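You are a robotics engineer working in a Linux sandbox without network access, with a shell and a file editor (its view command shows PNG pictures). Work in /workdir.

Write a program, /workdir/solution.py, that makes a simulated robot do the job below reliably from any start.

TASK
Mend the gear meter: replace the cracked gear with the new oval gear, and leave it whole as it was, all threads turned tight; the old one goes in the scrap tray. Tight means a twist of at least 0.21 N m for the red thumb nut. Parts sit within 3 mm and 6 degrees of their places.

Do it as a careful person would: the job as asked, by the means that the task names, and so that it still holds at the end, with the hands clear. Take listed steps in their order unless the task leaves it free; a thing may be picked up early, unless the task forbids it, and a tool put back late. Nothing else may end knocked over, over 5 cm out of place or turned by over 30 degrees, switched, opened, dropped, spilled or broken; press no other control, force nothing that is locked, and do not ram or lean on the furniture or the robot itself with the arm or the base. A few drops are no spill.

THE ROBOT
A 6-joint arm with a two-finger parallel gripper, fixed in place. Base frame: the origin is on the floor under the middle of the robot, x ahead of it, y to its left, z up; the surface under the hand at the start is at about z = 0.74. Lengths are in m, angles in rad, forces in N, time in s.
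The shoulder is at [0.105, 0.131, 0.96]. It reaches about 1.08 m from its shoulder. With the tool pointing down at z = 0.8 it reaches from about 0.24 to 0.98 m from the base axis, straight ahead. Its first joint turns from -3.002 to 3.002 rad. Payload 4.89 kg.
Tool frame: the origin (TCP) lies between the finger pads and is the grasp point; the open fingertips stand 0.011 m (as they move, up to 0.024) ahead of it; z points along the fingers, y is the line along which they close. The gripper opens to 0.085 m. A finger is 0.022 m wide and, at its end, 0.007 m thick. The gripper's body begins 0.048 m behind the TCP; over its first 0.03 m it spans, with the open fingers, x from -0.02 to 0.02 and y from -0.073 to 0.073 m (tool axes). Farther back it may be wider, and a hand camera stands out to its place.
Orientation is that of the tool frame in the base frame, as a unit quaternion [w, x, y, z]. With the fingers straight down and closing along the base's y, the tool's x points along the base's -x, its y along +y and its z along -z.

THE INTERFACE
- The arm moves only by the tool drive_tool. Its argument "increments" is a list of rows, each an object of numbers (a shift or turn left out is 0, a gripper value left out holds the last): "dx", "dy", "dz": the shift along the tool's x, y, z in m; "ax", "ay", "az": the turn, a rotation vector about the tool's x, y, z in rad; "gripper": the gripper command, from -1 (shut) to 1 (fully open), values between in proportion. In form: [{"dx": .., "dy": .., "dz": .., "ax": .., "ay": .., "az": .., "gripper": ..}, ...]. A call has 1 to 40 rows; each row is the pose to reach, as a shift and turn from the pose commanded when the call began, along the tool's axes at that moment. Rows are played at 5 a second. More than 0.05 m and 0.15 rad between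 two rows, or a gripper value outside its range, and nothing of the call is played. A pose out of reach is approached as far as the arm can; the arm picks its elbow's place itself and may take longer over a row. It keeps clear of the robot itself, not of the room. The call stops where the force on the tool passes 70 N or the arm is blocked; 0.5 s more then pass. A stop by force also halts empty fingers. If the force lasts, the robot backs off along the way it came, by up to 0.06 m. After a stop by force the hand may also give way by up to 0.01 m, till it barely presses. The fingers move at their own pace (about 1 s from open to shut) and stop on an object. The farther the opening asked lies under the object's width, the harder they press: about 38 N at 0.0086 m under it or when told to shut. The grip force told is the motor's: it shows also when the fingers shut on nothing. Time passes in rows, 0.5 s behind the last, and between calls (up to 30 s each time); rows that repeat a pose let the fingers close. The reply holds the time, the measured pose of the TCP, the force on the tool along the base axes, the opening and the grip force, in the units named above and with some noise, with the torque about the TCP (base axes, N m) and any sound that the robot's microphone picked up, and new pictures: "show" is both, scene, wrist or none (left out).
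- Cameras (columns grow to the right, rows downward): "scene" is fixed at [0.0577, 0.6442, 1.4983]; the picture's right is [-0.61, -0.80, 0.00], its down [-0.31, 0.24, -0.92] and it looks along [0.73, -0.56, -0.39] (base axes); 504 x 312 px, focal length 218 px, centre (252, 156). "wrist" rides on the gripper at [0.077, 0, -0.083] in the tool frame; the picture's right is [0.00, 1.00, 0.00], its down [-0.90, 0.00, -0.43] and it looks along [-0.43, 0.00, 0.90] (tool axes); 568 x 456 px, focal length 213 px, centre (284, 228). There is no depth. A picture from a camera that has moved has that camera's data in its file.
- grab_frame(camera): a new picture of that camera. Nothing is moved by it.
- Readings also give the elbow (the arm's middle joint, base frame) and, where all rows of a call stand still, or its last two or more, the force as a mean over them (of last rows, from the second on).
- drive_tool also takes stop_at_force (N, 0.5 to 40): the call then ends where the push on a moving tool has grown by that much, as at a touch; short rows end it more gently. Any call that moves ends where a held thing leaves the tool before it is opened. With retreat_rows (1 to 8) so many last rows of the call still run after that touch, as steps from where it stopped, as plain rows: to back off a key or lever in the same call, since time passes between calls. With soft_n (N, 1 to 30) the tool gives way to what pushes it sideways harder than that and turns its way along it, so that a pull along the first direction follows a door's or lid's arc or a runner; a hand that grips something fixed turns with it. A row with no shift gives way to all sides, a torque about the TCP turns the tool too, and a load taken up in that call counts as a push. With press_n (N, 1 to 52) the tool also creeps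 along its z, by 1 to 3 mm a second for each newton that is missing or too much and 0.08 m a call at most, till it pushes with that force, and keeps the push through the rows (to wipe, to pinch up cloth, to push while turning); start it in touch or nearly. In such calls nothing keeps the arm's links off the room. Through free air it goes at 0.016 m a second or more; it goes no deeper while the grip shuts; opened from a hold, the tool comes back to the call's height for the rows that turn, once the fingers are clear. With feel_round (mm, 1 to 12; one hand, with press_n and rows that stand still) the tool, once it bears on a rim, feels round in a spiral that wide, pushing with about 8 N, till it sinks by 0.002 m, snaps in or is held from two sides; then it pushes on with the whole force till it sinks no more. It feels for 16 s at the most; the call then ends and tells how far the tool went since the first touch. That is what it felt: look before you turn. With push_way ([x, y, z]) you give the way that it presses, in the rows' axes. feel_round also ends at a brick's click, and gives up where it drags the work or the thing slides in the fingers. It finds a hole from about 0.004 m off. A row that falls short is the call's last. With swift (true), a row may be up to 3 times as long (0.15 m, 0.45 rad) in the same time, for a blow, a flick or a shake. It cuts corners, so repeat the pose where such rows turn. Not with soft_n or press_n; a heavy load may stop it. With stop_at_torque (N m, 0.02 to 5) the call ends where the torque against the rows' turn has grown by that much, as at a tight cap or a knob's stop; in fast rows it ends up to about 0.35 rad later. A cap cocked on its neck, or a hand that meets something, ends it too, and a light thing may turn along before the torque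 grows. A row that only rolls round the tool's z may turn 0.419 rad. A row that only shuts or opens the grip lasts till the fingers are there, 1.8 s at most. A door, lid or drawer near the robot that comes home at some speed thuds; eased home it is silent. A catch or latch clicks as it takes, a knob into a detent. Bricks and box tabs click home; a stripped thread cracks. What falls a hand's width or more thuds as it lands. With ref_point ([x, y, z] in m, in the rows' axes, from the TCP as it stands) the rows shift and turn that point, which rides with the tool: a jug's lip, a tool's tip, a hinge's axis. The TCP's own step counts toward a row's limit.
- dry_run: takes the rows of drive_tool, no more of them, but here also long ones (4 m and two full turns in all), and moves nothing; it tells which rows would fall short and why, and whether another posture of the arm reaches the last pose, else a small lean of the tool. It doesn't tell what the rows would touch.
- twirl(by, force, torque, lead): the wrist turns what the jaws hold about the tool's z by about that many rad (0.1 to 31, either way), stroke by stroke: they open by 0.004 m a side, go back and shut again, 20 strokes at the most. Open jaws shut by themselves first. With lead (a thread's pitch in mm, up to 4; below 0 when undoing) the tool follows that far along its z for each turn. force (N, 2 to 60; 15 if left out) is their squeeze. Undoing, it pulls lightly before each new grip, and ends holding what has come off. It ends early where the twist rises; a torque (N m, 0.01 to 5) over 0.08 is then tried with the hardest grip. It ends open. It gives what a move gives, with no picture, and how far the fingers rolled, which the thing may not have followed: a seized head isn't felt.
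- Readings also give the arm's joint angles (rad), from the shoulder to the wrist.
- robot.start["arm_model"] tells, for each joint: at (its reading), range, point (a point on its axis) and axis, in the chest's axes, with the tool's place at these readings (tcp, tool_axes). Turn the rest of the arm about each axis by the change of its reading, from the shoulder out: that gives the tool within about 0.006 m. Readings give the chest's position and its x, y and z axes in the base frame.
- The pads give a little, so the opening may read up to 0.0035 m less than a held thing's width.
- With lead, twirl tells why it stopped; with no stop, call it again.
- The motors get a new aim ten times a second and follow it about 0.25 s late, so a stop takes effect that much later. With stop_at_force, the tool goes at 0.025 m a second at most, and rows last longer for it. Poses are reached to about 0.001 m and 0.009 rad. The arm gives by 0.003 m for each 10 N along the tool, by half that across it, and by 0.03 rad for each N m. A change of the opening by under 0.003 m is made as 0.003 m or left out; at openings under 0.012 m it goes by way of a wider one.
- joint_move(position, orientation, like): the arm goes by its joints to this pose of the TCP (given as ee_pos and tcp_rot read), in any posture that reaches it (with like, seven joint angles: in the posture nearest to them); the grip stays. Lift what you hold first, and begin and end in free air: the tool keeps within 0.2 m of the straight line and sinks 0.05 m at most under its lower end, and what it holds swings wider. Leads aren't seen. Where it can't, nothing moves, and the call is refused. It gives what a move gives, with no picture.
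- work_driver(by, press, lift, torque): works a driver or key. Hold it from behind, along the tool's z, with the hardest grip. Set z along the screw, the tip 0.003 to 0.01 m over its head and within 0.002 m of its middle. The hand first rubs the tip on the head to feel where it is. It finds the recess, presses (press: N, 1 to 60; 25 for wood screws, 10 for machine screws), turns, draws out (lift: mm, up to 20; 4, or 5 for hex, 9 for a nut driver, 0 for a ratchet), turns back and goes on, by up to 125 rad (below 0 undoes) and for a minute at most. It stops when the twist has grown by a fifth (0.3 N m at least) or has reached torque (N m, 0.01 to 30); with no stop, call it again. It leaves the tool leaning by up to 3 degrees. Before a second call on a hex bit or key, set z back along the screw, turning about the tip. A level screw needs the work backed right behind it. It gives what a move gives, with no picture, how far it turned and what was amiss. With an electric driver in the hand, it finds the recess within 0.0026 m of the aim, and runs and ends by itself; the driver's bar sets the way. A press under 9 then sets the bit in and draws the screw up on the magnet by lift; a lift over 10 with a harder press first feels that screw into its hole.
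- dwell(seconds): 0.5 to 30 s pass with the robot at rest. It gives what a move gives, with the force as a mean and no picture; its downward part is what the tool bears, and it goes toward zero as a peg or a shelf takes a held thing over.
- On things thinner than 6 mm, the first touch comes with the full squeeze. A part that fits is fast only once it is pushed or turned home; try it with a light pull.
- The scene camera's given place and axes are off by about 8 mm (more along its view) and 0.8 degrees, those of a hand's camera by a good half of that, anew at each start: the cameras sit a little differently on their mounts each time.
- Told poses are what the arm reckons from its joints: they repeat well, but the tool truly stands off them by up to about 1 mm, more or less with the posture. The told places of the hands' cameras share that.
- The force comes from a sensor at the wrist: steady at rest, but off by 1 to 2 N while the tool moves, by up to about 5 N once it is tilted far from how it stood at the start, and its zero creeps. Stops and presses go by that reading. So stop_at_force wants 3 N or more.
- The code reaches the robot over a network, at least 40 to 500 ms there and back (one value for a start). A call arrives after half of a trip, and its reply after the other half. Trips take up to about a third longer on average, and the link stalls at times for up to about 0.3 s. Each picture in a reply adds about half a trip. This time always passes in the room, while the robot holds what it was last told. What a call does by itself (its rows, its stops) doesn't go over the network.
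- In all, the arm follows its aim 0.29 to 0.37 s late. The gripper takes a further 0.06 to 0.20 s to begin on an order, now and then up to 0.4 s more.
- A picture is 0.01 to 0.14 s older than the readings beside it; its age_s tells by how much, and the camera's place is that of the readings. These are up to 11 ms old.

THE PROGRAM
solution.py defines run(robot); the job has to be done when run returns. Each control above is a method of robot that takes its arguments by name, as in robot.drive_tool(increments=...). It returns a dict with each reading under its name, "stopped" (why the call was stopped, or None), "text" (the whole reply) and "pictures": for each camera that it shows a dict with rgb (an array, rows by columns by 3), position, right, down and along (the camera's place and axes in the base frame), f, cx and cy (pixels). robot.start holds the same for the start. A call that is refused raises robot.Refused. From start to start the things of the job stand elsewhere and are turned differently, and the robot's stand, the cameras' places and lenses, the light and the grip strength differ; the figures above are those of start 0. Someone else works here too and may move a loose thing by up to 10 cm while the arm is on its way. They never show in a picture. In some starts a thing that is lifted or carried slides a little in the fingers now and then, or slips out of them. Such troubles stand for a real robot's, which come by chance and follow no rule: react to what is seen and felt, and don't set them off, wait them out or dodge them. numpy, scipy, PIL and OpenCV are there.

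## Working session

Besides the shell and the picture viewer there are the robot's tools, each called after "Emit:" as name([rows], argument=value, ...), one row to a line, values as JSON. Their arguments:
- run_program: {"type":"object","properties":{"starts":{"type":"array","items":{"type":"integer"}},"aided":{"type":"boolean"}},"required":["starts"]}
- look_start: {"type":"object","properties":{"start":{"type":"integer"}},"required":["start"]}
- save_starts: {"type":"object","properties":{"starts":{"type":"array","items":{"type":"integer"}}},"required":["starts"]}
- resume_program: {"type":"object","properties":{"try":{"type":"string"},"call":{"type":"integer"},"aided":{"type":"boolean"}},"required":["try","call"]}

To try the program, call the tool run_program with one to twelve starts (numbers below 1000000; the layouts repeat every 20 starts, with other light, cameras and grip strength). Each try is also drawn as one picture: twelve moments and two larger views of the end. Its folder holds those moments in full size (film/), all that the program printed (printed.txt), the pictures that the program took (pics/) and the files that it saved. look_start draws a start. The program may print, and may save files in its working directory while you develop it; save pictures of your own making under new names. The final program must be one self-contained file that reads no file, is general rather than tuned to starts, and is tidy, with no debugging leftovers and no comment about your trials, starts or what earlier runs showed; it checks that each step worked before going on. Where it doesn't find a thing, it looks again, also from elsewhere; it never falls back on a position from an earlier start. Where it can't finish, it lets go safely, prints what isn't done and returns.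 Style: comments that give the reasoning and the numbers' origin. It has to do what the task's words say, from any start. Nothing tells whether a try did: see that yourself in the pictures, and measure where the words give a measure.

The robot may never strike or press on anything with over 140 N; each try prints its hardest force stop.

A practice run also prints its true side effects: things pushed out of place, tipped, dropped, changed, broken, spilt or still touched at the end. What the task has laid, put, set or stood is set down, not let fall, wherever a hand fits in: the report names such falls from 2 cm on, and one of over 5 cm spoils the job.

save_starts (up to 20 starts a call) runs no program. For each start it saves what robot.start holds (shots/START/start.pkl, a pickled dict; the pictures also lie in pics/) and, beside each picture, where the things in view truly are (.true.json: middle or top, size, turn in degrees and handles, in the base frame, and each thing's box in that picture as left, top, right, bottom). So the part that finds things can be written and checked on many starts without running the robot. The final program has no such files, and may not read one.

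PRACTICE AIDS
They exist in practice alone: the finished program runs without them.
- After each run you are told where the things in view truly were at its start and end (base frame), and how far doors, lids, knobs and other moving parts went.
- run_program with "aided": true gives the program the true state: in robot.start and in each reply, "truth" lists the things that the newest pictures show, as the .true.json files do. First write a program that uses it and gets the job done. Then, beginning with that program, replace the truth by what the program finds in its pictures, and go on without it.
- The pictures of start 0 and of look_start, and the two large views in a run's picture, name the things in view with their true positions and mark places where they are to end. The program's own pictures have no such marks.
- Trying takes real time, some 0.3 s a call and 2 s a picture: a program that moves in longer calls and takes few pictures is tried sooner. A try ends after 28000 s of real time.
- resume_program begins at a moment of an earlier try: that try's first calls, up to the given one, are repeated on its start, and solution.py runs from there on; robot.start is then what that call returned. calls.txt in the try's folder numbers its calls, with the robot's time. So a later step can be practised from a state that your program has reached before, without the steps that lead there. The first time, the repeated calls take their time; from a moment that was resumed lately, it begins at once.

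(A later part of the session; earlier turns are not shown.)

```bash
cd /workdir && ls && wc -l dev/parts/* && ls runs 2>/dev/null | tail -5; ls -d */ | head -50
```

```text
dev
pics
runs
shots
solution.py
start0
  139 dev/parts/a_geometry.py
  112 dev/parts/b_models.py
  307 dev/parts/c_vision.py
  151 dev/parts/d_arm.py
  753 dev/parts/e_job.py
 1462 total
025_start508
025_start510
025_start514
025_start516
025_start519
dev/
pics/
runs/
shots/
start0/
```

```bash
cd /workdir && cat dev/parts/e_job*
```

```text
# ---------------------------------------------------------------- the job

BENCH_HEIGHT = 0.74
QUARTER = math.pi / 2
SLACK = 0.012  # how much wider than a part the fingers open
TIGHT, AMPLY_TIGHT = 0.23, 0.33  # N m: the 0.21 asked plus the sensor's noise, and half as much again
PITCH, TURNS_ON_STUD = 1.25 * MM, 6
NUT_SEAT, NUT_LOOSE = 70 * MM, 77.8 * MM  # the nut's foot when tight, and resting on the thread's start
STROKE = 1.2  # rad, half to each side: farther round, the fingers would meet the counter head
CAMERA_UP, CAMERA_DOWN = math.radians(-55), math.radians(30)  # tilts at which the hand just clears the bench
# Camera places (x, y, z, heading) in the meter's frame. Opposite headings and wide shifts let the
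# camera's mounting error be told from the meter's own pose.
OVERVIEWS = [(0.05, -0.19, 0.34, QUARTER), (-0.2, -0.02, 0.34, QUARTER), (0.12, -0.02, 0.34, QUARTER)]
CLOSE_UPS = [(0.03, 0.0, 0.21, math.pi), (0.0, -0.03, 0.21, QUARTER), (-0.02, 0.06, 0.24, 0.0),
             (-0.02, -0.08, 0.22, 0.0), (-0.04, 0.0, 0.21, 0.0)]
FAR_VIEWS = [(-0.28, -0.18, 0.34, 0.0), (0.15, -0.18, 0.34, 0.0)]


class Part:
    """A loose thing: where it was last seen, where it belongs, and where to lay it meanwhile."""

    def __init__(self, name, kind, seat=None, wish=(0.0, -0.2)):
        self.name, self.kind, self.seat, self.wish = name, kind, seat, wish
        self.pose = seat  # None until it has been seen
        self.sure = seat is not None  # it sits on the meter, where nobody moves it
        self.tumbled = False  # it may lie anyhow
        self.held = None  # its pose in the tool's frame
        self.misses = 0  # grasps that failed since it was last taken


def is_upright(placed):
    return placed[2, 2] > 0.9999


def lowest(kind, placed):
    return apply(placed, kind.shape.corners)[:, 2].min()


def screwed_down(nut):
    return pose(nut.seat[0, 3], 0, NUT_SEAT)


def nut_grasp(placed, heading):
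    """The fingers round a nut on its stud, their tips level with the underside of its head."""
    return hand(*placed[:2, 3], placed[2, 3] + 5.5 * MM + tip_reach(0.028), heading)


class Job:
    def __init__(self, robot):
        self.arm = Arm(robot)
        self.nuts = [Part(f"{name} nut", NUT, pose(side * STUD_X * MM, 0, NUT_LOOSE), (side * 0.035, -0.205))
                     for name, side in (("left", -1), ("right", 1))]
        for nut in self.nuts:
            nut.pose = screwed_down(nut)
        self.plates = [Part("counter head", COUNTER, pose(z=0.064), (-0.135, -0.125)),
                       Part("bearing cover", COVER, pose(z=0.050), (0.135, -0.125)),
                       Part("sealing plate", SEALING, pose(z=0.042), (0.0, -0.125))]
        self.old, self.new = Part("cracked gear", OLD_GEAR), Part("new gear", NEW_GEAR)
        self.rotor, self.tray = Part("magnet rotor", ROTOR), Part("scrap tray", SCRAP_TRAY)
        self.spares = Part("spares tray", SPARES_TRAY)  # only to be kept clear of
        self.parts = self.nuts + self.plates + [self.old, self.new, self.rotor, self.tray, self.spares]
        self.roomy_spot = None  # where a tumbled part was taken to be turned up
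        self.first_views = []  # the bench round the meter before anything was laid on it

    # ------------------------------------------------------------ finding things

    def obstacles(self, but=None, counts=lambda part: True):
        """The solids of the meter's body and of the parts whose lie is known, each with its pose."""
        known = [part for part in self.parts if part is not but and part.pose is not None and not part.tumbled]
        return [(BODY, np.eye(4))] + [(part.kind.shape.solids, part.pose) for part in known if counts(part)]

    def screened(self, view, but):
        for solids, placed in self.obstacles(but):
            view.screen(solids, placed)
        return view

    def find_meter(self):
        """Looks over the bench, from other directions if need be, and makes the meter the work frame."""
        arm = self.arm
        bearing = bearing_of_red(arm.reply["pictures"]["scene"], BENCH_HEIGHT)  # the nuts and the scrap tray
        if bearing is None:
            bearing = math.atan2(arm.reply["ee_pos"][1], arm.reply["ee_pos"][0])
        for turn, radius in ((0, 0.55), (0.3, 0.58), (0.2, 0.68), (-0.3, 0.55), (-0.8, 0.55), (0, 0.48),
                             (0.8, 0.55)):
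            arm.frame = pose(z=BENCH_HEIGHT, yaw=bearing + turn - QUARTER)
            view = arm.look_from(0, radius, 0.42, QUARTER)
            rough = search(METER, [view], pose(0, radius + 0.05), 0.35)
            if rough is None or rough.match < 0.4 or rough.colour < 0.6:
                continue
            # The leaflet shows the meter too; a picture of it fails from a second side.
            view = arm.look_from(rough.pose[0, 3], rough.pose[1, 3] - 0.03, 0.34, QUARTER)
            close = search(METER, [view], rough.pose, 0.04)
            if close is not None and close.match > 0.5 and close.colour > 0.6:
                facing = pose(yaw=0 if close.pose[:2, 1] @ close.pose[:2, 3] > 0 else math.pi)
                arm.frame = arm.frame @ pose(*close.pose[:2, 3], 0, yaw_of(close.pose)) @ facing
                if self.calibrate(facing):
                    return
        raise Failure("the meter isn't in sight")

    def calibrate(self, facing):
        """Fits the camera's mounting error and the meter's pose together, over eight pictures.
        facing is the half turn, if any, that the counter head's display makes in the work frame."""
        arm = self.arm
        views = [arm.look_from(*place) for place in OVERVIEWS + CLOSE_UPS]
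        values, match = fit_camera(views, facing)
        if match < 0.5:
            return False
        self.plates[0].pose = self.plates[0].seat = self.plates[0].seat @ facing
        shift = pose(*values[6:8], 0, values[8])
        arm.mount, arm.frame = twist(values[:6]), arm.frame @ shift
        for view in views:
            view.camera = inverse(shift) @ view.camera @ arm.mount
        overviews = [self.screened(view, None) for view in views[:len(OVERVIEWS)]]
        self.first_views = overviews + self.views_of(None, FAR_VIEWS)
        for part in (self.tray, self.spares, self.new):
            part.pose = self.sight(part, overviews, np.eye(4), 0.42)
        for view in self.first_views:
            view.depth[np.isfinite(view.depth)] = 0  # blanks out the meter, whose parts will move
        return True

    def search(self, part, views, near, radius):
        """Searches for the part, but not inside the meter or inside a thing of like colour; other
        things may have been pushed aside. A lost part of the meter also isn't where its colour
        was from the start: trays, plugs and the leaflet share those colours."""
        kind = part.kind
        alike = "grey" if kind.colour == "white" else kind.colour
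        obstacles = self.obstacles(part, lambda other: other.sure or other.kind.colour == alike)
        stranger = part.tumbled and kind in (NUT, SEALING, COUNTER, OLD_GEAR)
        twins = [other.pose for other in self.parts if other.kind is kind and other is not part]

        def possible(poses):
            clear = clear_of(obstacles, kind, poses) & is_supported(kind, poses)
            for twin in twins:  # the other nut, which might also be fitted a little too high
                clear &= np.linalg.norm(poses[:, :2, 3] - twin[:2, 3], axis=1) > 0.018
            if stranger:  # the wider the search, the more look-alikes, and so the stricter
                clear &= colour_share(kind, self.first_views, poses) < (0.5 if radius < 0.2 else 0.1)
                clear &= poses[:, 1, 3] < 0.2  # farther back, the leaflet stands
            return clear

        seen = search(kind, views, near, radius, part.tumbled, possible)
        # The ends of these plates look alike: the smaller turn from how it lay is the likelier one.
        if seen is not None and kind in (SEALING, COVER) and seen.pose[:3, 0] @ near[:3, 0] < 0:
            seen.pose = seen.pose @ pose(yaw=math.pi)
        return seen

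    def sight(self, part, views, near, radius):
        """The part's pose if these views show it beyond doubt, else None."""
        kind = part.kind
        seen = self.search(part, views, near, radius)
        # True sightings match by 0.6 to 0.9; chance ones less, or only on a few edges.
        least_evidence = 0.05 * len(kind.shape.points) * len(views)
        if seen is None or seen.match < 0.52 or seen.colour < 0.55 or seen.evidence < least_evidence:
            return None
        placed = seen.pose
        if kind is SEALING and placed[2, 2] < 0:  # both of its faces are alike
            placed = placed @ pose(z=kind.height, roll=math.pi)
        if kind.plate and placed[2, 2] > math.cos(0.15):  # blur merges edges, which feigns a slight tilt
            flat = Sighting(kind, views, pose(*placed[:2, 3], 0, yaw_of(placed)), FLAT)
            if flat.match > seen.match - 0.12:  # where a plate truly leans, it is 0.2 less
                return flat.pose
        return self.levelled(part, views, placed)

    def levelled(self, part, views, placed):
        """A part that is upright within what the fit can tell is fitted again as level; and if that
        puts it within 2.5 mm of the bench, again as standing on it."""
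        kind = part.kind
        if placed[2, 2] < math.cos(0.05 if kind.plate else 0.2):
            return placed
        level = pose(*(apply(placed, kind.middle) - kind.middle), yaw_of(placed))
        level = Sighting(kind, views, level, LEVEL).pose
        if abs(level[2, 3]) < 2.5 * MM:
            level = Sighting(kind, views, pose(*level[:2, 3], 0, yaw_of(level)), FLAT).pose
        return level

    def views_of(self, part, places):
        return [self.screened(self.arm.look_from(*place), part) for place in places]

    def look_at(self, part):
        """Pictures from over its last known place: from four sides if it has tumbled."""
        x, y, _ = apply(part.pose, part.kind.middle)
        if part.tumbled:  # the hand comes no nearer to the leaflet at the back than the part is
            return self.views_of(part, [(x + dx, min(y + dy, max(y, 0.08)), z) for dx, dy, z in (
                (-0.08, -0.06, 0.27), (0.03, -0.07, 0.27), (0.02, 0.05, 0.27), (-0.04, 0.0, 0.24))])
        return self.views_of(part, [(x, y, 0.21), (x - 0.07, y - 0.02, 0.21)])

    def find(self, part):
        """Locates a part from close by: first where it was, then lying anyhow, then all over the bench."""
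        near_seat = part.tumbled and part.seat is not None and np.linalg.norm((part.pose - part.seat)[:2, 3]) < 0.02
        if near_seat and self.seated(part, part.seat):  # it may have slid back down its studs
            return ()
        wide_searches, placed_closely = [(OVERVIEWS, 0.4), (OVERVIEWS + FAR_VIEWS, 0.6)], False
        for _ in range(10):
            if part.pose is not None:
                # Someone may shift it by 0.1 m, and a fall takes it farther; a fresh sighting is within 0.04 m.
                radius = 0.04 if placed_closely else 0.16 if part.tumbled else 0.12
                views = self.look_at(part)
                before, found = part.pose, self.sight(part, views, part.pose, radius)
                if found is not None:
                    moved = np.linalg.norm((apply(found, part.kind.middle) - apply(before, part.kind.middle))[:2])
                    centred = moved < (0.04 if part.tumbled else 0.02)
                    part.pose, part.tumbled, placed_closely = found, not is_upright(found), True
                    if centred:
                        return views
                    continue
                if not part.tumbled and part is not self.tray:
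                    part.tumbled, placed_closely = True, False
                    continue
            if not wide_searches:
                break
            places, radius = wide_searches.pop(0)
            seen = self.search(part, self.views_of(part, places), np.eye(4), radius)
            part.pose, placed_closely = seen and seen.pose, True
        raise Failure(f"the {part.name} isn't to be found")

    def choose_spot(self, wish, half_length, half_width):
        """The bare piece of bench of this size that is nearest to wish, rather beside it than before
        it, in front of the meter. If more pictures show none, a smaller piece has to do."""
        cell = 2 * MM
        xs, ys = np.meshgrid(np.arange(-0.45, 0.5, cell), np.arange(-0.34, 0.0, cell))
        in_reach = self.arm.radius(np.dstack([xs, ys, 0 * xs])) > 0.34
        bare, places = np.zeros(xs.shape, np.uint8), OVERVIEWS[:1] + FAR_VIEWS
        for scale in [1] * len(places) + [0.85, 0.7, 0.55]:
            if places:
                bare |= bare_bench(self.arm.look_from(*places.pop(0)), xs, ys).astype(np.uint8)
            for solids, placed in self.obstacles():  # the cover is hard to tell from the bench
                corners = apply(placed, np.concatenate([solid.corners for solid in solids]))[:, :2]
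                outline = cv2.convexHull(((corners - (xs[0, 0], ys[0, 0])) / cell).astype(np.int32))
                cv2.fillConvexPoly(bare, outline, 0)
            box = np.ones([2 * round(half * scale / cell) + 1 for half in (half_width, half_length)])
            free = (cv2.erode(bare, box, borderValue=0) > 0) & (ys < -0.06 - half_width) & in_reach
            if free.any():
                best = np.where(free, np.hypot(xs - wish[0], 2 * (ys - wish[1])), np.inf).argmin()
                return np.array([xs.flat[best], ys.flat[best]])
        raise Failure("there is no room on the bench")

    def spot_for(self, part):
        return self.choose_spot(part.wish, *(part.kind.size[:2] / 2 + (0.015, 0.028)))  # with room for the fingers

    # ------------------------------------------------------------ taking hold

    def closing_lines(self, part):
        """Every grip of the part as it lies: its point, the direction across and its width."""
        turn = part.pose[:3, :3]
        for point, axis, width in part.kind.grips:
            if axis != "round":
                across = [turn[:, "xyz".index(axis)]]
            elif abs(turn[2, 2]) > 0.8:  # the nut's own turn means nothing
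                first = np.cross(turn[:, 2], (1, 0, 0) if part.kind is NUT else turn[:, 0])
                across = [Rotation.from_rotvec(turn[:, 2] * math.radians(angle)).apply(first)
                          for angle in (0, 30, -30, 60, -60, 90)]
            else:
                across = [np.cross(turn[:, 2], (0, 0, 1))]
            for line in across:
                yield apply(part.pose, point), line / np.linalg.norm(line), width

    def deepest_grasp(self, part, point, width, heading, tilt, lean):
        """The tool's pose, so turned, that has point deepest between the pads and touches nothing,
        whether the fingers are open or shut; None if there is none. The fingertips stay above the
        part's lowest point, so that it can be set down again."""
< truncated lines 262-449 >
...ed = corners[corners[:, 2].argmin()] * (1, 0, 1), apply(arm.tool, pivot)
        waypoints = []
        for share in np.linspace(0, 1, 25)[1:]:
            at = foot + apply(pose(pitch=-steep * share), gripped - foot) - (0, 0, 2 * MM)
            waypoints.append(hand(*at, tilt=(CAMERA_UP + math.pi - steep) * (1 - share ** 2)) @ pose(*-pivot))
        arm.drive(arm.rows_through(waypoints), stop_at_force=30)
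        self.release(part)
        part.pose = afterwards

    # ------------------------------------------------------------ moving a part to where it is wanted

    def bring(self, part, deliver, prepare=None):
        """Finds the part, takes it and hands it to deliver, again and again if it gets away."""
        off_the_meter = not part.sure
        for _ in range(20):
            try:
                target = prepare() if prepare else None
                views = () if part.sure else self.find(part)
                if off_the_meter and part.sure:  # it fell into its place
                    return
                if part is self.old and self.scrapped() and (part.misses or self.plan_grasp(part) is None):
                    return  # prodding at it would only push the tray about
                if part is not self.old and not is_upright(part.pose):
                    self.put_right(part, views)
                    continue
                self.pick_up(part, views)
                if deliver(part, target):
                    return
            except Trouble as trouble:
                print(f"{part.name}: {trouble}; looking again")
                part.misses += 2 * isinstance(trouble, OutOfReach)  # the same grasp would be out of reach again
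                self.let_go(part)
        raise Failure(f"the {part.name} keeps getting away")

    def let_go(self, part):
        """Frees the hand after a mishap: what it still holds is first lowered until it bears."""
        arm = self.arm
        try:
            if arm.load and part.held is not None:
                under = lowest(part.kind, arm.tool @ part.held)
                arm.feel(pose(z=-under - 0.01) @ arm.tool, 5)
        except Trouble:
            pass
        if part.held is not None:
            part.pose, part.held = arm.tool @ part.held, None
        arm.open(arm.opening + SLACK)
        arm.feel(arm.tool @ pose(z=-0.035), 15)

    def share_out_bench(self):
        """Gives the part that comes off last the first choice of place, so none is carried over another."""
        parts = self.plates[::-1] + self.nuts
        homes = [part.pose for part in parts]
        for part in parts:
            part.wish = self.spot_for(part)
            part.pose = pose(*part.wish)
        for part, home in zip(parts, homes):
            part.pose = home

    def take_off(self, part):
        """From the meter to the bench."""
        self.bring(part, self.lay_down, lambda: self.spot_for(part))

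    def check_hold(self, part):
        """Looks at the part between the fingers, where it may have slid or swung in the pads' plane.
        A change counts where it fits clearly better and exceeds the fit's scatter for that part."""
        arm, kind = self.arm, part.kind
        view, tool = arm.look(), arm.tool
        pivot = pose(*apply(part.held, kind.middle))

        def changed(x, z, swing):
            return pivot @ pose(x, 0, z, pitch=swing) @ inverse(pivot) @ part.held

        def fitted(guess, shift, swing):
            return Sighting(kind, [view], tool @ changed(*guess), (shift, 0.5 * MM, shift, 0.01, swing, 0.01), tool)

        same = fitted((0, 0, 0), 0.7 * MM, 0.01)
        guesses = [(0, z, swing) for z in (0, -5 * MM, 5 * MM, 10 * MM) for swing in (0, -0.12, 0.12)]
        guesses += [(x, 0, 0) for x in (-5 * MM, 5 * MM)]
        seen = max((fitted(guess, 4 * MM, 0.1) for guess in guesses), key=lambda sighting: sighting.match)
        if seen.match > same.match + 0.05:
            x, _, z, _, swing, _ = untwist(inverse(tool @ pivot) @ seen.pose @ inverse(part.held) @ pivot)
            scatter = (1.3 * MM, 1.5 * MM, 0.02) if kind.plate else (3 * MM, 3 * MM, 0.12)
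            part.held = changed(*(value * (abs(value) > limit) for value, limit in zip((x, z, swing), scatter)))
        return seen.match > 0.42

    def thread_on(self, part, seat):
        """Lowers the held part over its studs or shaft and lets go, if it goes most of the way down."""
        arm, kind = self.arm, part.kind
        mouth = (SHAFT_TOP if kind in (NEW_GEAR, ROTOR) else STUD_TOP) * MM - seat[2, 3]
        if not kind.plate and abs(wrap(heading_of(seat @ inverse(part.held)))) > QUARTER:
            part.held = part.held @ pose(yaw=math.pi)  # a gear or nut is the same either way round
        goal = seat @ inverse(part.held)
        if goal[2, 2] > -0.99 or abs(wrap(heading_of(goal), math.pi)) > 0.6:
            return False
        self.carry(part, goal)
        if not self.check_hold(part):
            return False
        goal = seat @ inverse(part.held)
        arm.move(pose(z=mouth + 7 * MM) @ goal, within=0.5 * MM)
        arm.feel(pose(z=-4 * MM) @ goal, 6)
        home = goal[2, 3] + min(mouth / 2, 6 * MM)  # a slide too small to be seen may leave it that short
        if arm.tool[2, 3] > home:  # it bears on a rim, or on the shoulder below the studs' thread
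            arm.drive([{}] * 5, press_n=10, feel_round=4)
        if arm.tool[2, 3] > home:
            return False
        self.release(part)
        return True

    def seated(self, part, seat):
        """Looks whether the part sits at seat; if so, it notes by how much it is turned."""
        part.pose, part.tumbled = seat, False
        seen = Sighting(part.kind, self.look_at(part), seat, LEVEL if not part.kind.plate else FREE)
        off = untwist(inverse(seat) @ seen.pose)
        # Seen from above, heights come out up to 3.5 mm too large and tilts up to 0.035 rad.
        part.sure = (seen.match > 0.42 and seen.colour > 0.3 and np.linalg.norm(off[:2]) < 2.5 * MM
                     and abs(off[2] - MM) < 4 * MM and np.linalg.norm(off[3:5]) < 0.06)
        part.tumbled = not part.sure
        if part.sure and not part.kind.plate:
            part.pose = seat @ pose(yaw=off[5])
        return part.sure

    def put_on(self, part, seat):
        """From the bench to the meter. A part that won't go on is laid down and taken afresh."""
        def deliver(part, _):
            if self.thread_on(part, seat):
                return self.seated(part, seat)
            print(f"{part.name}: it won't go on as it is held; taking it afresh")
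            self.lay_down(part, room)
            return False

        room = self.spot_for(part)
        self.bring(part, deliver)

    # ------------------------------------------------------------ the gears

    def identify_gears(self):
        """Tells the cracked brown gear from the blue rotor, and notes how the two mesh."""
        view = self.arm.look_from(-0.01, 0, 0.2)
        meshes = [(pose(side * SHAFT_X * MM, 0, POCKET_FLOOR * MM, yaw),
                   pose(-side * SHAFT_X * MM, 0, POCKET_FLOOR * MM, yaw + QUARTER))
                  for side in (-1, 1) for yaw in (0, QUARTER)]
        sightings = [[Sighting(kind, [view], seat, FLAT) for kind, seat in zip((OLD_GEAR, ROTOR), mesh)]
                     for mesh in meshes]
        best = np.argmax([old.evidence + rotor.evidence for old, rotor in sightings])
        if sightings[best][0].colour < 0.6:
            raise Failure("the cracked gear isn't in its pocket")
        for part, seat in zip((self.old, self.rotor), meshes[best]):
            part.pose, part.seat, part.sure = seat, seat, True
        self.new.seat = self.old.seat

    def scrapped(self):
        """Whether the cracked gear's middle is inside the tray's walls, and no higher than on its floor."""
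        return (np.abs(apply(inverse(self.tray.pose) @ self.old.pose, OLD_GEAR.middle)) < (0.05, 0.035, 0.03)).all()

    def scrap(self):
        """Sets the cracked gear down in the middle of the tray, and looks that it lies there."""
        arm, tray = self.arm, self.tray

        def deliver(part, _):
            turned = hand(0, 0, 0, wrap(yaw_of(tray.pose), math.pi))
            for _ in range(3):
                goal = self.resting(part, turned, tray.pose[:2, 3], 4 * MM)
                self.carry(part, goal)
                now = self.sight(tray, [arm.look()], tray.pose, 0.12)
                if now is None or np.linalg.norm((now - tray.pose)[:2, 3]) < 0.008:
                    break
                tray.pose = now
            self.lower(part, goal)
            self.release(part)
            part.tumbled = False
            self.find(part)
            return self.scrapped()

        self.bring(self.old, deliver, lambda: self.find(tray))

    def true_up(self, part):
        """Turns a gear on its shaft until it is within 3.5 degrees of its place in the mesh."""
        for _ in range(4):
            if not self.seated(part, part.seat):
                self.put_on(part, part.seat)
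            error = yaw_of(inverse(part.seat) @ part.pose)
            if abs(error) < 0.06:
                return
            grasp = hand(*part.seat[:2, 3], (POCKET_TOP + 2) * MM + tip_reach(0.0128), error / 2)
            try:
                self.take(part, grasp, 0.0128)
                self.arm.feel(hand(*grasp[:3, 3], -error / 2), 8)
                self.release(part)
            except Trouble:
                self.let_go(part)
        raise Failure(f"the {part.name} stays out of mesh")

    # ------------------------------------------------------------ the nuts

    def go_to_nut(self, nut, heading):
        goal = nut_grasp(nut.pose, heading)
        self.arm.travel(pose(z=0.014) @ goal, opening=0.034, within=0.5 * MM)
        if self.arm.feel(goal, 6):
            raise Failure(f"the fingers don't get round the {nut.name}")
        self.arm.move(goal, within=0.7 * MM)

    def strokes(self, count, way, squeeze):
        """Grips, turns (way +1 is clockwise from above), opens and goes back, following the thread."""
        rise = way * PITCH * STROKE / (2 * math.pi)
        for first in range(0, count, 3):
            rows = []
            for stroke in range(min(3, count - first)):
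                rows.append({"dz": stroke * rise, "gripper": gripper(squeeze)})
                rows += [{"dz": (stroke + i / 3) * rise, "az": way * STROKE * i / 3} for i in (1, 2, 3, 3)]
                rows.append({**rows[-1], "gripper": gripper(0.034)})
                rows += [{"dz": (stroke + 1) * rise, "az": way * STROKE * i / 3} for i in (2, 1, 0, 0)]
            if self.arm.drive(rows):
                raise Failure("the hand was stopped while turning a nut")

    def unscrew(self, nut):
        """Turns the nut off its thread; a light pull then tells whether it is free."""
        arm = self.arm
        self.go_to_nut(nut, -STROKE / 2)
        self.strokes(3, -1, 0.018)
        self.strokes(math.ceil(TURNS_ON_STUD * 2 * math.pi / STROKE) - 2, -1, 0.024)
        for _ in range(8):
            arm.move(nut_grasp(nut.seat, -STROKE / 2))
            arm.drive([{"gripper": -1}] * 2)
            before = arm.reply["force"][2]
            arm.drive([{"dz": -3 * MM}] * 4)  # the arm gives, so a fast nut pulls back with about 10 N
            free = before - arm.reply["force"][2] < 4
            arm.drive([{"dz": 3 * MM}] * 2)
            arm.open(0.034)
            if free:
                nut.pose = nut.seat
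                return
            self.strokes(4, -1, 0.018)
        raise Failure(f"the {nut.name} doesn't come off")

    def pull_up(self):
        """One stroke with the full grip, in steps. Returns the largest twist read at rest between them."""
        arm = self.arm
        zero = np.mean([arm.twist_reading([{}]) for _ in range(2)])
        arm.drive([{"gripper": -1}] * 2)
        largest = 0
        for _ in range(8):
            largest = max(largest, arm.twist_reading([{"az": STROKE / 8}]) - zero)
            if largest >= AMPLY_TIGHT:
                break
        arm.open(0.034)
        return largest

    def tighten(self, nut):
        """Runs the nut down with a light grip, then pulls it up. The full grip slips at about twice
        the twist that is asked, which spares the thread; and since a slipping grip reads less than
        it has given, a few strokes that read over TIGHT count as much as one that reads far over."""
        arm, seat = self.arm, screwed_down(nut)
        self.go_to_nut(nut, STROKE / 2)
        self.strokes(math.floor(TURNS_ON_STUD * 2 * math.pi / STROKE) - 1, 1, 0.024)
        twists = []
        while max(twists, default=0) < AMPLY_TIGHT and sum(value > TIGHT for value in twists) < 3:
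            if len(twists) == 16:
                raise Failure(f"the {nut.name} doesn't get tight")
            arm.move(nut_grasp(seat, STROKE / 2), within=0.7 * MM)
            twists.append(self.pull_up())
        print(f"{nut.name}: tightened to {max(twists):.2f} N m")
        arm.move(arm.tool @ pose(z=-0.03))
        if not self.seated(nut, seat):
            raise Failure(f"the {nut.name} is tight but doesn't sit down")

    # ------------------------------------------------------------ all in order

    def steps(self):
        yield "find the meter", lambda: (self.find_meter(), self.share_out_bench())
        for nut in self.nuts:
            yield f"unscrew the {nut.name}", lambda nut=nut: (self.unscrew(nut), self.take_off(nut))
        for plate in self.plates:
            yield f"take off the {plate.name}", lambda plate=plate: self.take_off(plate)
        yield "put the cracked gear in the scrap tray", lambda: (self.identify_gears(), self.scrap())
        yield "fit the new gear", lambda: (self.put_on(self.new, self.new.seat), self.true_up(self.rotor),
                                           self.true_up(self.new))
        for plate in self.plates[::-1]:
            yield f"put back the {plate.name}", lambda plate=plate: self.put_on(plate, plate.seat)
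        for nut in self.nuts:
            yield f"screw on the {nut.name}", lambda nut=nut: (self.put_on(nut, nut.seat), self.tighten(nut))

    def withdraw(self):
        """Sets down whatever is still held and raises the open hand."""
        arm = self.arm
        for part in self.parts:
            if part.held is not None:
                self.let_go(part)
        if arm.opening < 0.03:
            arm.open(0.034)
        arm.move(pose(z=max(0.22 - arm.tool[2, 3], 0)) @ arm.tool)


def run(robot):
    job = Job(robot)
    steps = list(job.steps())
    try:
        while steps:
            steps[0][1]()
            print("done:", steps.pop(0)[0])
    except (Failure, Trouble, robot.Refused) as reason:
        print(f"Stopped, because {reason}. Not done: {'; '.join(name for name, _ in steps)}.")
    try:
        job.withdraw()
    except (Trouble, robot.Refused) as reason:
        print(f"The hand could not withdraw fully: {reason}.")
```

```bash
cd /workdir && sed -n 255,455p dev/parts/e_job*
```

```text
            for line in across:
                yield apply(part.pose, point), line / np.linalg.norm(line), width

    def deepest_grasp(self, part, point, width, heading, tilt, lean):
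        """The tool's pose, so turned, that has point deepest between the pads and touches nothing,
        whether the fingers are open or shut; None if there is none. The fingertips stay above the
        part's lowest point, so that it can be set down again."""
        turned = hand(*point, heading, tilt, lean)
        if not self.arm.can_reach(turned):
            return None
        skin = np.r_[hand_points(width + SLACK), hand_points(width)]
        checks = [(solids, inverse(placed), skin, 1.2 * MM) for solids, placed in self.obstacles(part)]
        # Only the pads may touch the part itself, and they shift a tumbled plate as they close.
        checks.append((part.kind.shape.solids, inverse(part.pose), hand_points(width + 3 * MM),
                       -4 * MM if part.kind.plate else 0.8 * MM))
        floor = max(lowest(part.kind, part.pose), 0) + 1.4 * MM
        for aside in (0, -5, 5, -9, 9):
            for depth in np.arange(14, 1.9, -0.5):
                grasp = turned @ pose(aside * MM, 0, depth * MM - tip_reach(width))
                if apply(grasp, skin)[:, 2].min() > floor and all(
                        solid.depth(apply(back @ grasp, points)).max() < -gap
                        for solids, back, points, gap in checks for solid in solids):
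                    return grasp
        return None

    def plan_grasp(self, part):
        """The plainest grasp from above that has room, and its width; after two misses, the next one.
        None if there is none, or three have been tried."""
        found, turn = [], part.misses // 2
        if turn >= 3:
            return None
        for tilt in np.radians((0, -20, 20, -40)):
            for point, across, width in self.closing_lines(part):
                if abs(across[2]) > 0.72:
                    continue
                # Of the two ways round, first the one with the camera to the left or toward the robot.
                for line in sorted((across, -across), key=lambda line: line[0] - line[1]):
                    lean = np.clip(math.asin(line[2]), -0.45, 0.45)
                    grasp = self.deepest_grasp(part, point, width, math.atan2(-line[0], line[1]), tilt, lean)
                    if grasp is not None:
                        found.append((grasp, width))
                        break
                if len(found) > turn:
                    return found[-1]
        return found[turn % len(found)] if found else None

    def pick_up(self, part, views):
        plan = self.plan_grasp(part)
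        if plan is None:
            self.rake(part)
            raise Trouble("the fingers had no room, so it was drawn out")
        self.take(part, *plan, views)

    def rake(self, part):
        """Drags a part 4 cm toward open bench, with the shut fingertips pressed on its top."""
        arm, solids = self.arm, part.kind.shape.solids
        middle = apply(part.pose, part.kind.middle)
        back, down = inverse(part.pose), np.array([[0, 0, -1.0]])
        top = middle + (0, 0, 1 - min(solid.entry(apply(back, middle + (0, 0, 1)), down @ part.pose[:3, :3])[0]
                                      for solid in solids))
        angles = np.arange(12) * math.pi / 6
        ways = 0.04 * np.c_[np.cos(angles), np.sin(angles), 0 * angles]
        footprints = apply(part.pose, part.kind.shape.points) * (1, 1, 0) + (0, 0, 3 * MM) + ways[:, None]
        crowding = sum(np.maximum(solid.depth(apply(inverse(placed), footprints)) + 0.02, 0).sum(1)
                       for others, placed in self.obstacles(part) for solid in others)
        way = ways[np.argmin(crowding + 100 * ways[:, 1])]  # all else equal, toward the robot
        for tilt in np.radians((0, -20, -40)):
            for heading in math.atan2(way[1], way[0]) + np.array([0, QUARTER, -QUARTER, math.pi]):
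                touch = self.deepest_grasp(part, top + (0, 0, 5 * MM), 0.0, heading, tilt, 0)
                if touch is not None:
                    arm.travel(pose(z=0.015) @ touch, opening=0.0)
                    part.tumbled, part.sure, part.misses = True, False, 0
                    if arm.feel(pose(z=-0.012) @ touch, 5):
                        arm.drive(arm.rows_to(pose(*way) @ arm.tool, 3 * MM), press_n=6)
                    return
        raise Failure(f"the fingers can't get at the {part.name}")

    def take(self, part, grasp, width, views=()):
        """Comes in along the fingers, after a last look whether the part is still there, and grips."""
        arm, kind = self.arm, part.kind
        top = apply(inverse(grasp) @ part.pose, kind.shape.corners)[:, 2].min()
        hover = grasp @ pose(z=-min(tip_reach(width) - top + 0.01, 0.045))
        arm.travel(hover, opening=width + SLACK, within=0.7 * MM)
        if views:
            view = self.screened(arm.look(), part)
            now = Sighting(kind, [view], part.pose, FLAT)
            if now.match < 0.4 or np.linalg.norm((now.pose - part.pose)[:3, 3]) > 4 * MM:
                raise Trouble("it has been moved")
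            if is_upright(part.pose):
                better = self.levelled(part, [*views, view], part.pose)
                grasp, part.pose = pose(*(better - part.pose)[:3, 3]) @ grasp, better
        part.misses += 1
        part.tumbled, part.sure = True, False  # from here on, a mishap may leave it anyhow
        if arm.feel(grasp, 6) and arm.miss(grasp)[0] > 3 * MM:
            raise Trouble("the fingers met something")
        arm.close_on(width)
        part.held = inverse(arm.tool) @ part.pose
        if is_upright(part.pose):  # the pads centre it, and square a plate
            part.held[1, 3] = 0
            squared = wrap(yaw_of(pose(pitch=math.pi) @ part.held), math.pi if kind.plate else 2 * math.pi)
            if kind.plate or kind is NUT:
                part.held = part.held @ pose(yaw=-squared)

    def clearance(self, start, end):
        """How high a part's underside must go on this way: 14 mm over the studs, or over the other parts."""
        line = np.linspace(start[:2, 3], end[:2, 3], 30)
        return STUD_TOP * MM + 0.014 if (np.abs(line) < (0.155, 0.085)).all(1).any() else 0.045

    def carry(self, part, goal):
        """Lifts the part, feeling for a catch while it may be on a stud, and takes it to above goal."""
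        arm = self.arm
        under = lowest(part.kind, arm.tool @ part.held)
        height = self.clearance(arm.tool, goal)
        if height > under:
            if under > 0.02 and arm.feel(pose(z=max(STUD_TOP * MM - under, 0) + 0.004) @ arm.tool, 12):
                raise Trouble("it is caught")
            arm.move(pose(z=height - lowest(part.kind, arm.tool @ part.held)) @ arm.tool)
        part.misses = 0
        arm.move(pose(z=max(height - lowest(part.kind, goal @ part.held), 0)) @ goal)

    def release(self, part):
        """Opens, and draws the fingers back along themselves."""
        arm = self.arm
        part.pose, part.held = arm.tool @ part.held, None
        arm.open(arm.opening + SLACK)
        arm.move(arm.tool @ pose(z=-0.035))

    def lower(self, part, goal):
        """Goes down to goal, where the part should bear, feeling its way for the last 25 mm and 10 beyond."""
        self.arm.move(pose(z=0.025) @ goal)
        if not self.arm.feel(pose(z=-0.01) @ goal, 5):
            raise Trouble("it found nothing to stand on")

    def resting(self, part, turned, spot, floor=0.0):
        """The tool's pose, so turned, that has the part on the floor with its middle at spot."""
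        placed = turned @ part.held
        return pose(*(spot - apply(placed, part.kind.middle)[:2]), floor - lowest(part.kind, placed)) @ turned

    def lay_down(self, part, spot):
        """Sets the part down in the best lie that the hand's tilt allows: upright if it can, else
        on its side with its top toward +x, which is where turning it up begins."""
        top = pose(pitch=math.pi)[:3, :3] @ part.held[:3, 2]  # its top's direction if the tool is vertical
        plain = top[2] > 0.999
        if abs(top[1]) > 0.7:  # a plate pinched by its faces: leant by 35 degrees, it tips onto its underside
            turned = hand(0, 0, 0, lean=math.copysign(0.6, top[1]))
        else:
            angle = math.atan2(top[0], top[2])
            lies = [0, math.pi] if part.kind.plate else [0, QUARTER, -QUARTER, math.pi]
            lie = next((lie for lie in lies if CAMERA_UP < wrap(angle - lie) < CAMERA_DOWN + 0.2), angle)
            turned = hand(0, 0, 0, math.pi if lie == -QUARTER else 0, min(wrap(angle - lie), CAMERA_DOWN))
        goal = self.resting(part, turned, spot)
        self.carry(part, goal)
        self.lower(part, goal)
        plain = plain and self.arm.miss(goal)[0] < 6 * MM
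        self.release(part)
        part.tumbled = not plain
        if plain:
            part.pose = pose(*part.pose[:2, 3], 0, yaw_of(part.pose))
        return plain

    # ------------------------------------------------------------ putting a tumbled part right

    def put_right(self, part, views):
        """One step toward upright: to a roomy spot and along x first, then over, grasp by grasp."""
        kind, placed, spot = part.kind, part.pose, self.roomy_spot
        middle, inverted = apply(placed, kind.middle), placed[2, 2] < -0.9
        # The direction in which the hand's body will lie: along a plate, or the way a toppled part points.
        way = (1, 0) if inverted and kind is NUT else placed[:2, 0] * np.sign(placed[0, 0]) if inverted else placed[:2, 2]
        heading = math.atan2(way[1], way[0])
        there = spot is not None and np.linalg.norm(middle[:2] - spot) < 0.045
        if there and abs(heading) < 0.5 and (inverted or (not kind.plate and abs(placed[2, 2]) < 0.5)):
            across = np.array([-math.sin(heading), math.cos(heading), 0])
            grips = [grip for grip in self.closing_lines(part) if abs(grip[1] @ across) > 0.95]
            for point, _, width in sorted(grips, key=lambda grip: -round(grip[0][0], 2)):
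                grasp = self.deepest_grasp(part, point, width, heading, CAMERA_UP, 0)
                if grasp is not None:
                    self.take(part, grasp, width, views)
                    return self.turn_over(part, point, spot) if kind.plate else self.lay_down(part, spot)
        if not there:
            self.roomy_spot = self.choose_spot((0.2, -0.23), 0.14, 0.07)
        self.pick_up(part, views)
        self.lay_down(part, self.roomy_spot)

    def turn_over(self, part, point, spot):
        """Swings a plate, held near one end, by 120 degrees until its far end bears on the bench,
        then lowers the near end round that: the plate pivots between the pads and ends upright."""
        arm, steep = self.arm, math.radians(60)
        afterwards = pose(*spot, 0, yaw_of(part.pose) + math.pi)
        pivot = apply(inverse(arm.tool), point)
        goal = self.resting(part, hand(0, 0, 0, tilt=CAMERA_UP + math.pi - steep), spot)
        arm.move(pose(z=0.11) @ arm.tool)
        arm.move(pose(z=0.03) @ goal)
        self.lower(part, goal)
        corners = apply(arm.tool @ part.held, part.kind.shape.corners)
        foot, gripped = corners[corners[:, 2].argmin()] * (1, 0, 1), apply(arm.tool, pivot)
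        waypoints = []
        for share in np.linspace(0, 1, 25)[1:]:
            at = foot + apply(pose(pitch=-steep * share), gripped - foot) - (0, 0, 2 * MM)
            waypoints.append(hand(*at, tilt=(CAMERA_UP + math.pi - steep) * (1 - share ** 2)) @ pose(*-pivot))
        arm.drive(arm.rows_through(waypoints), stop_at_force=30)
        self.release(part)
```

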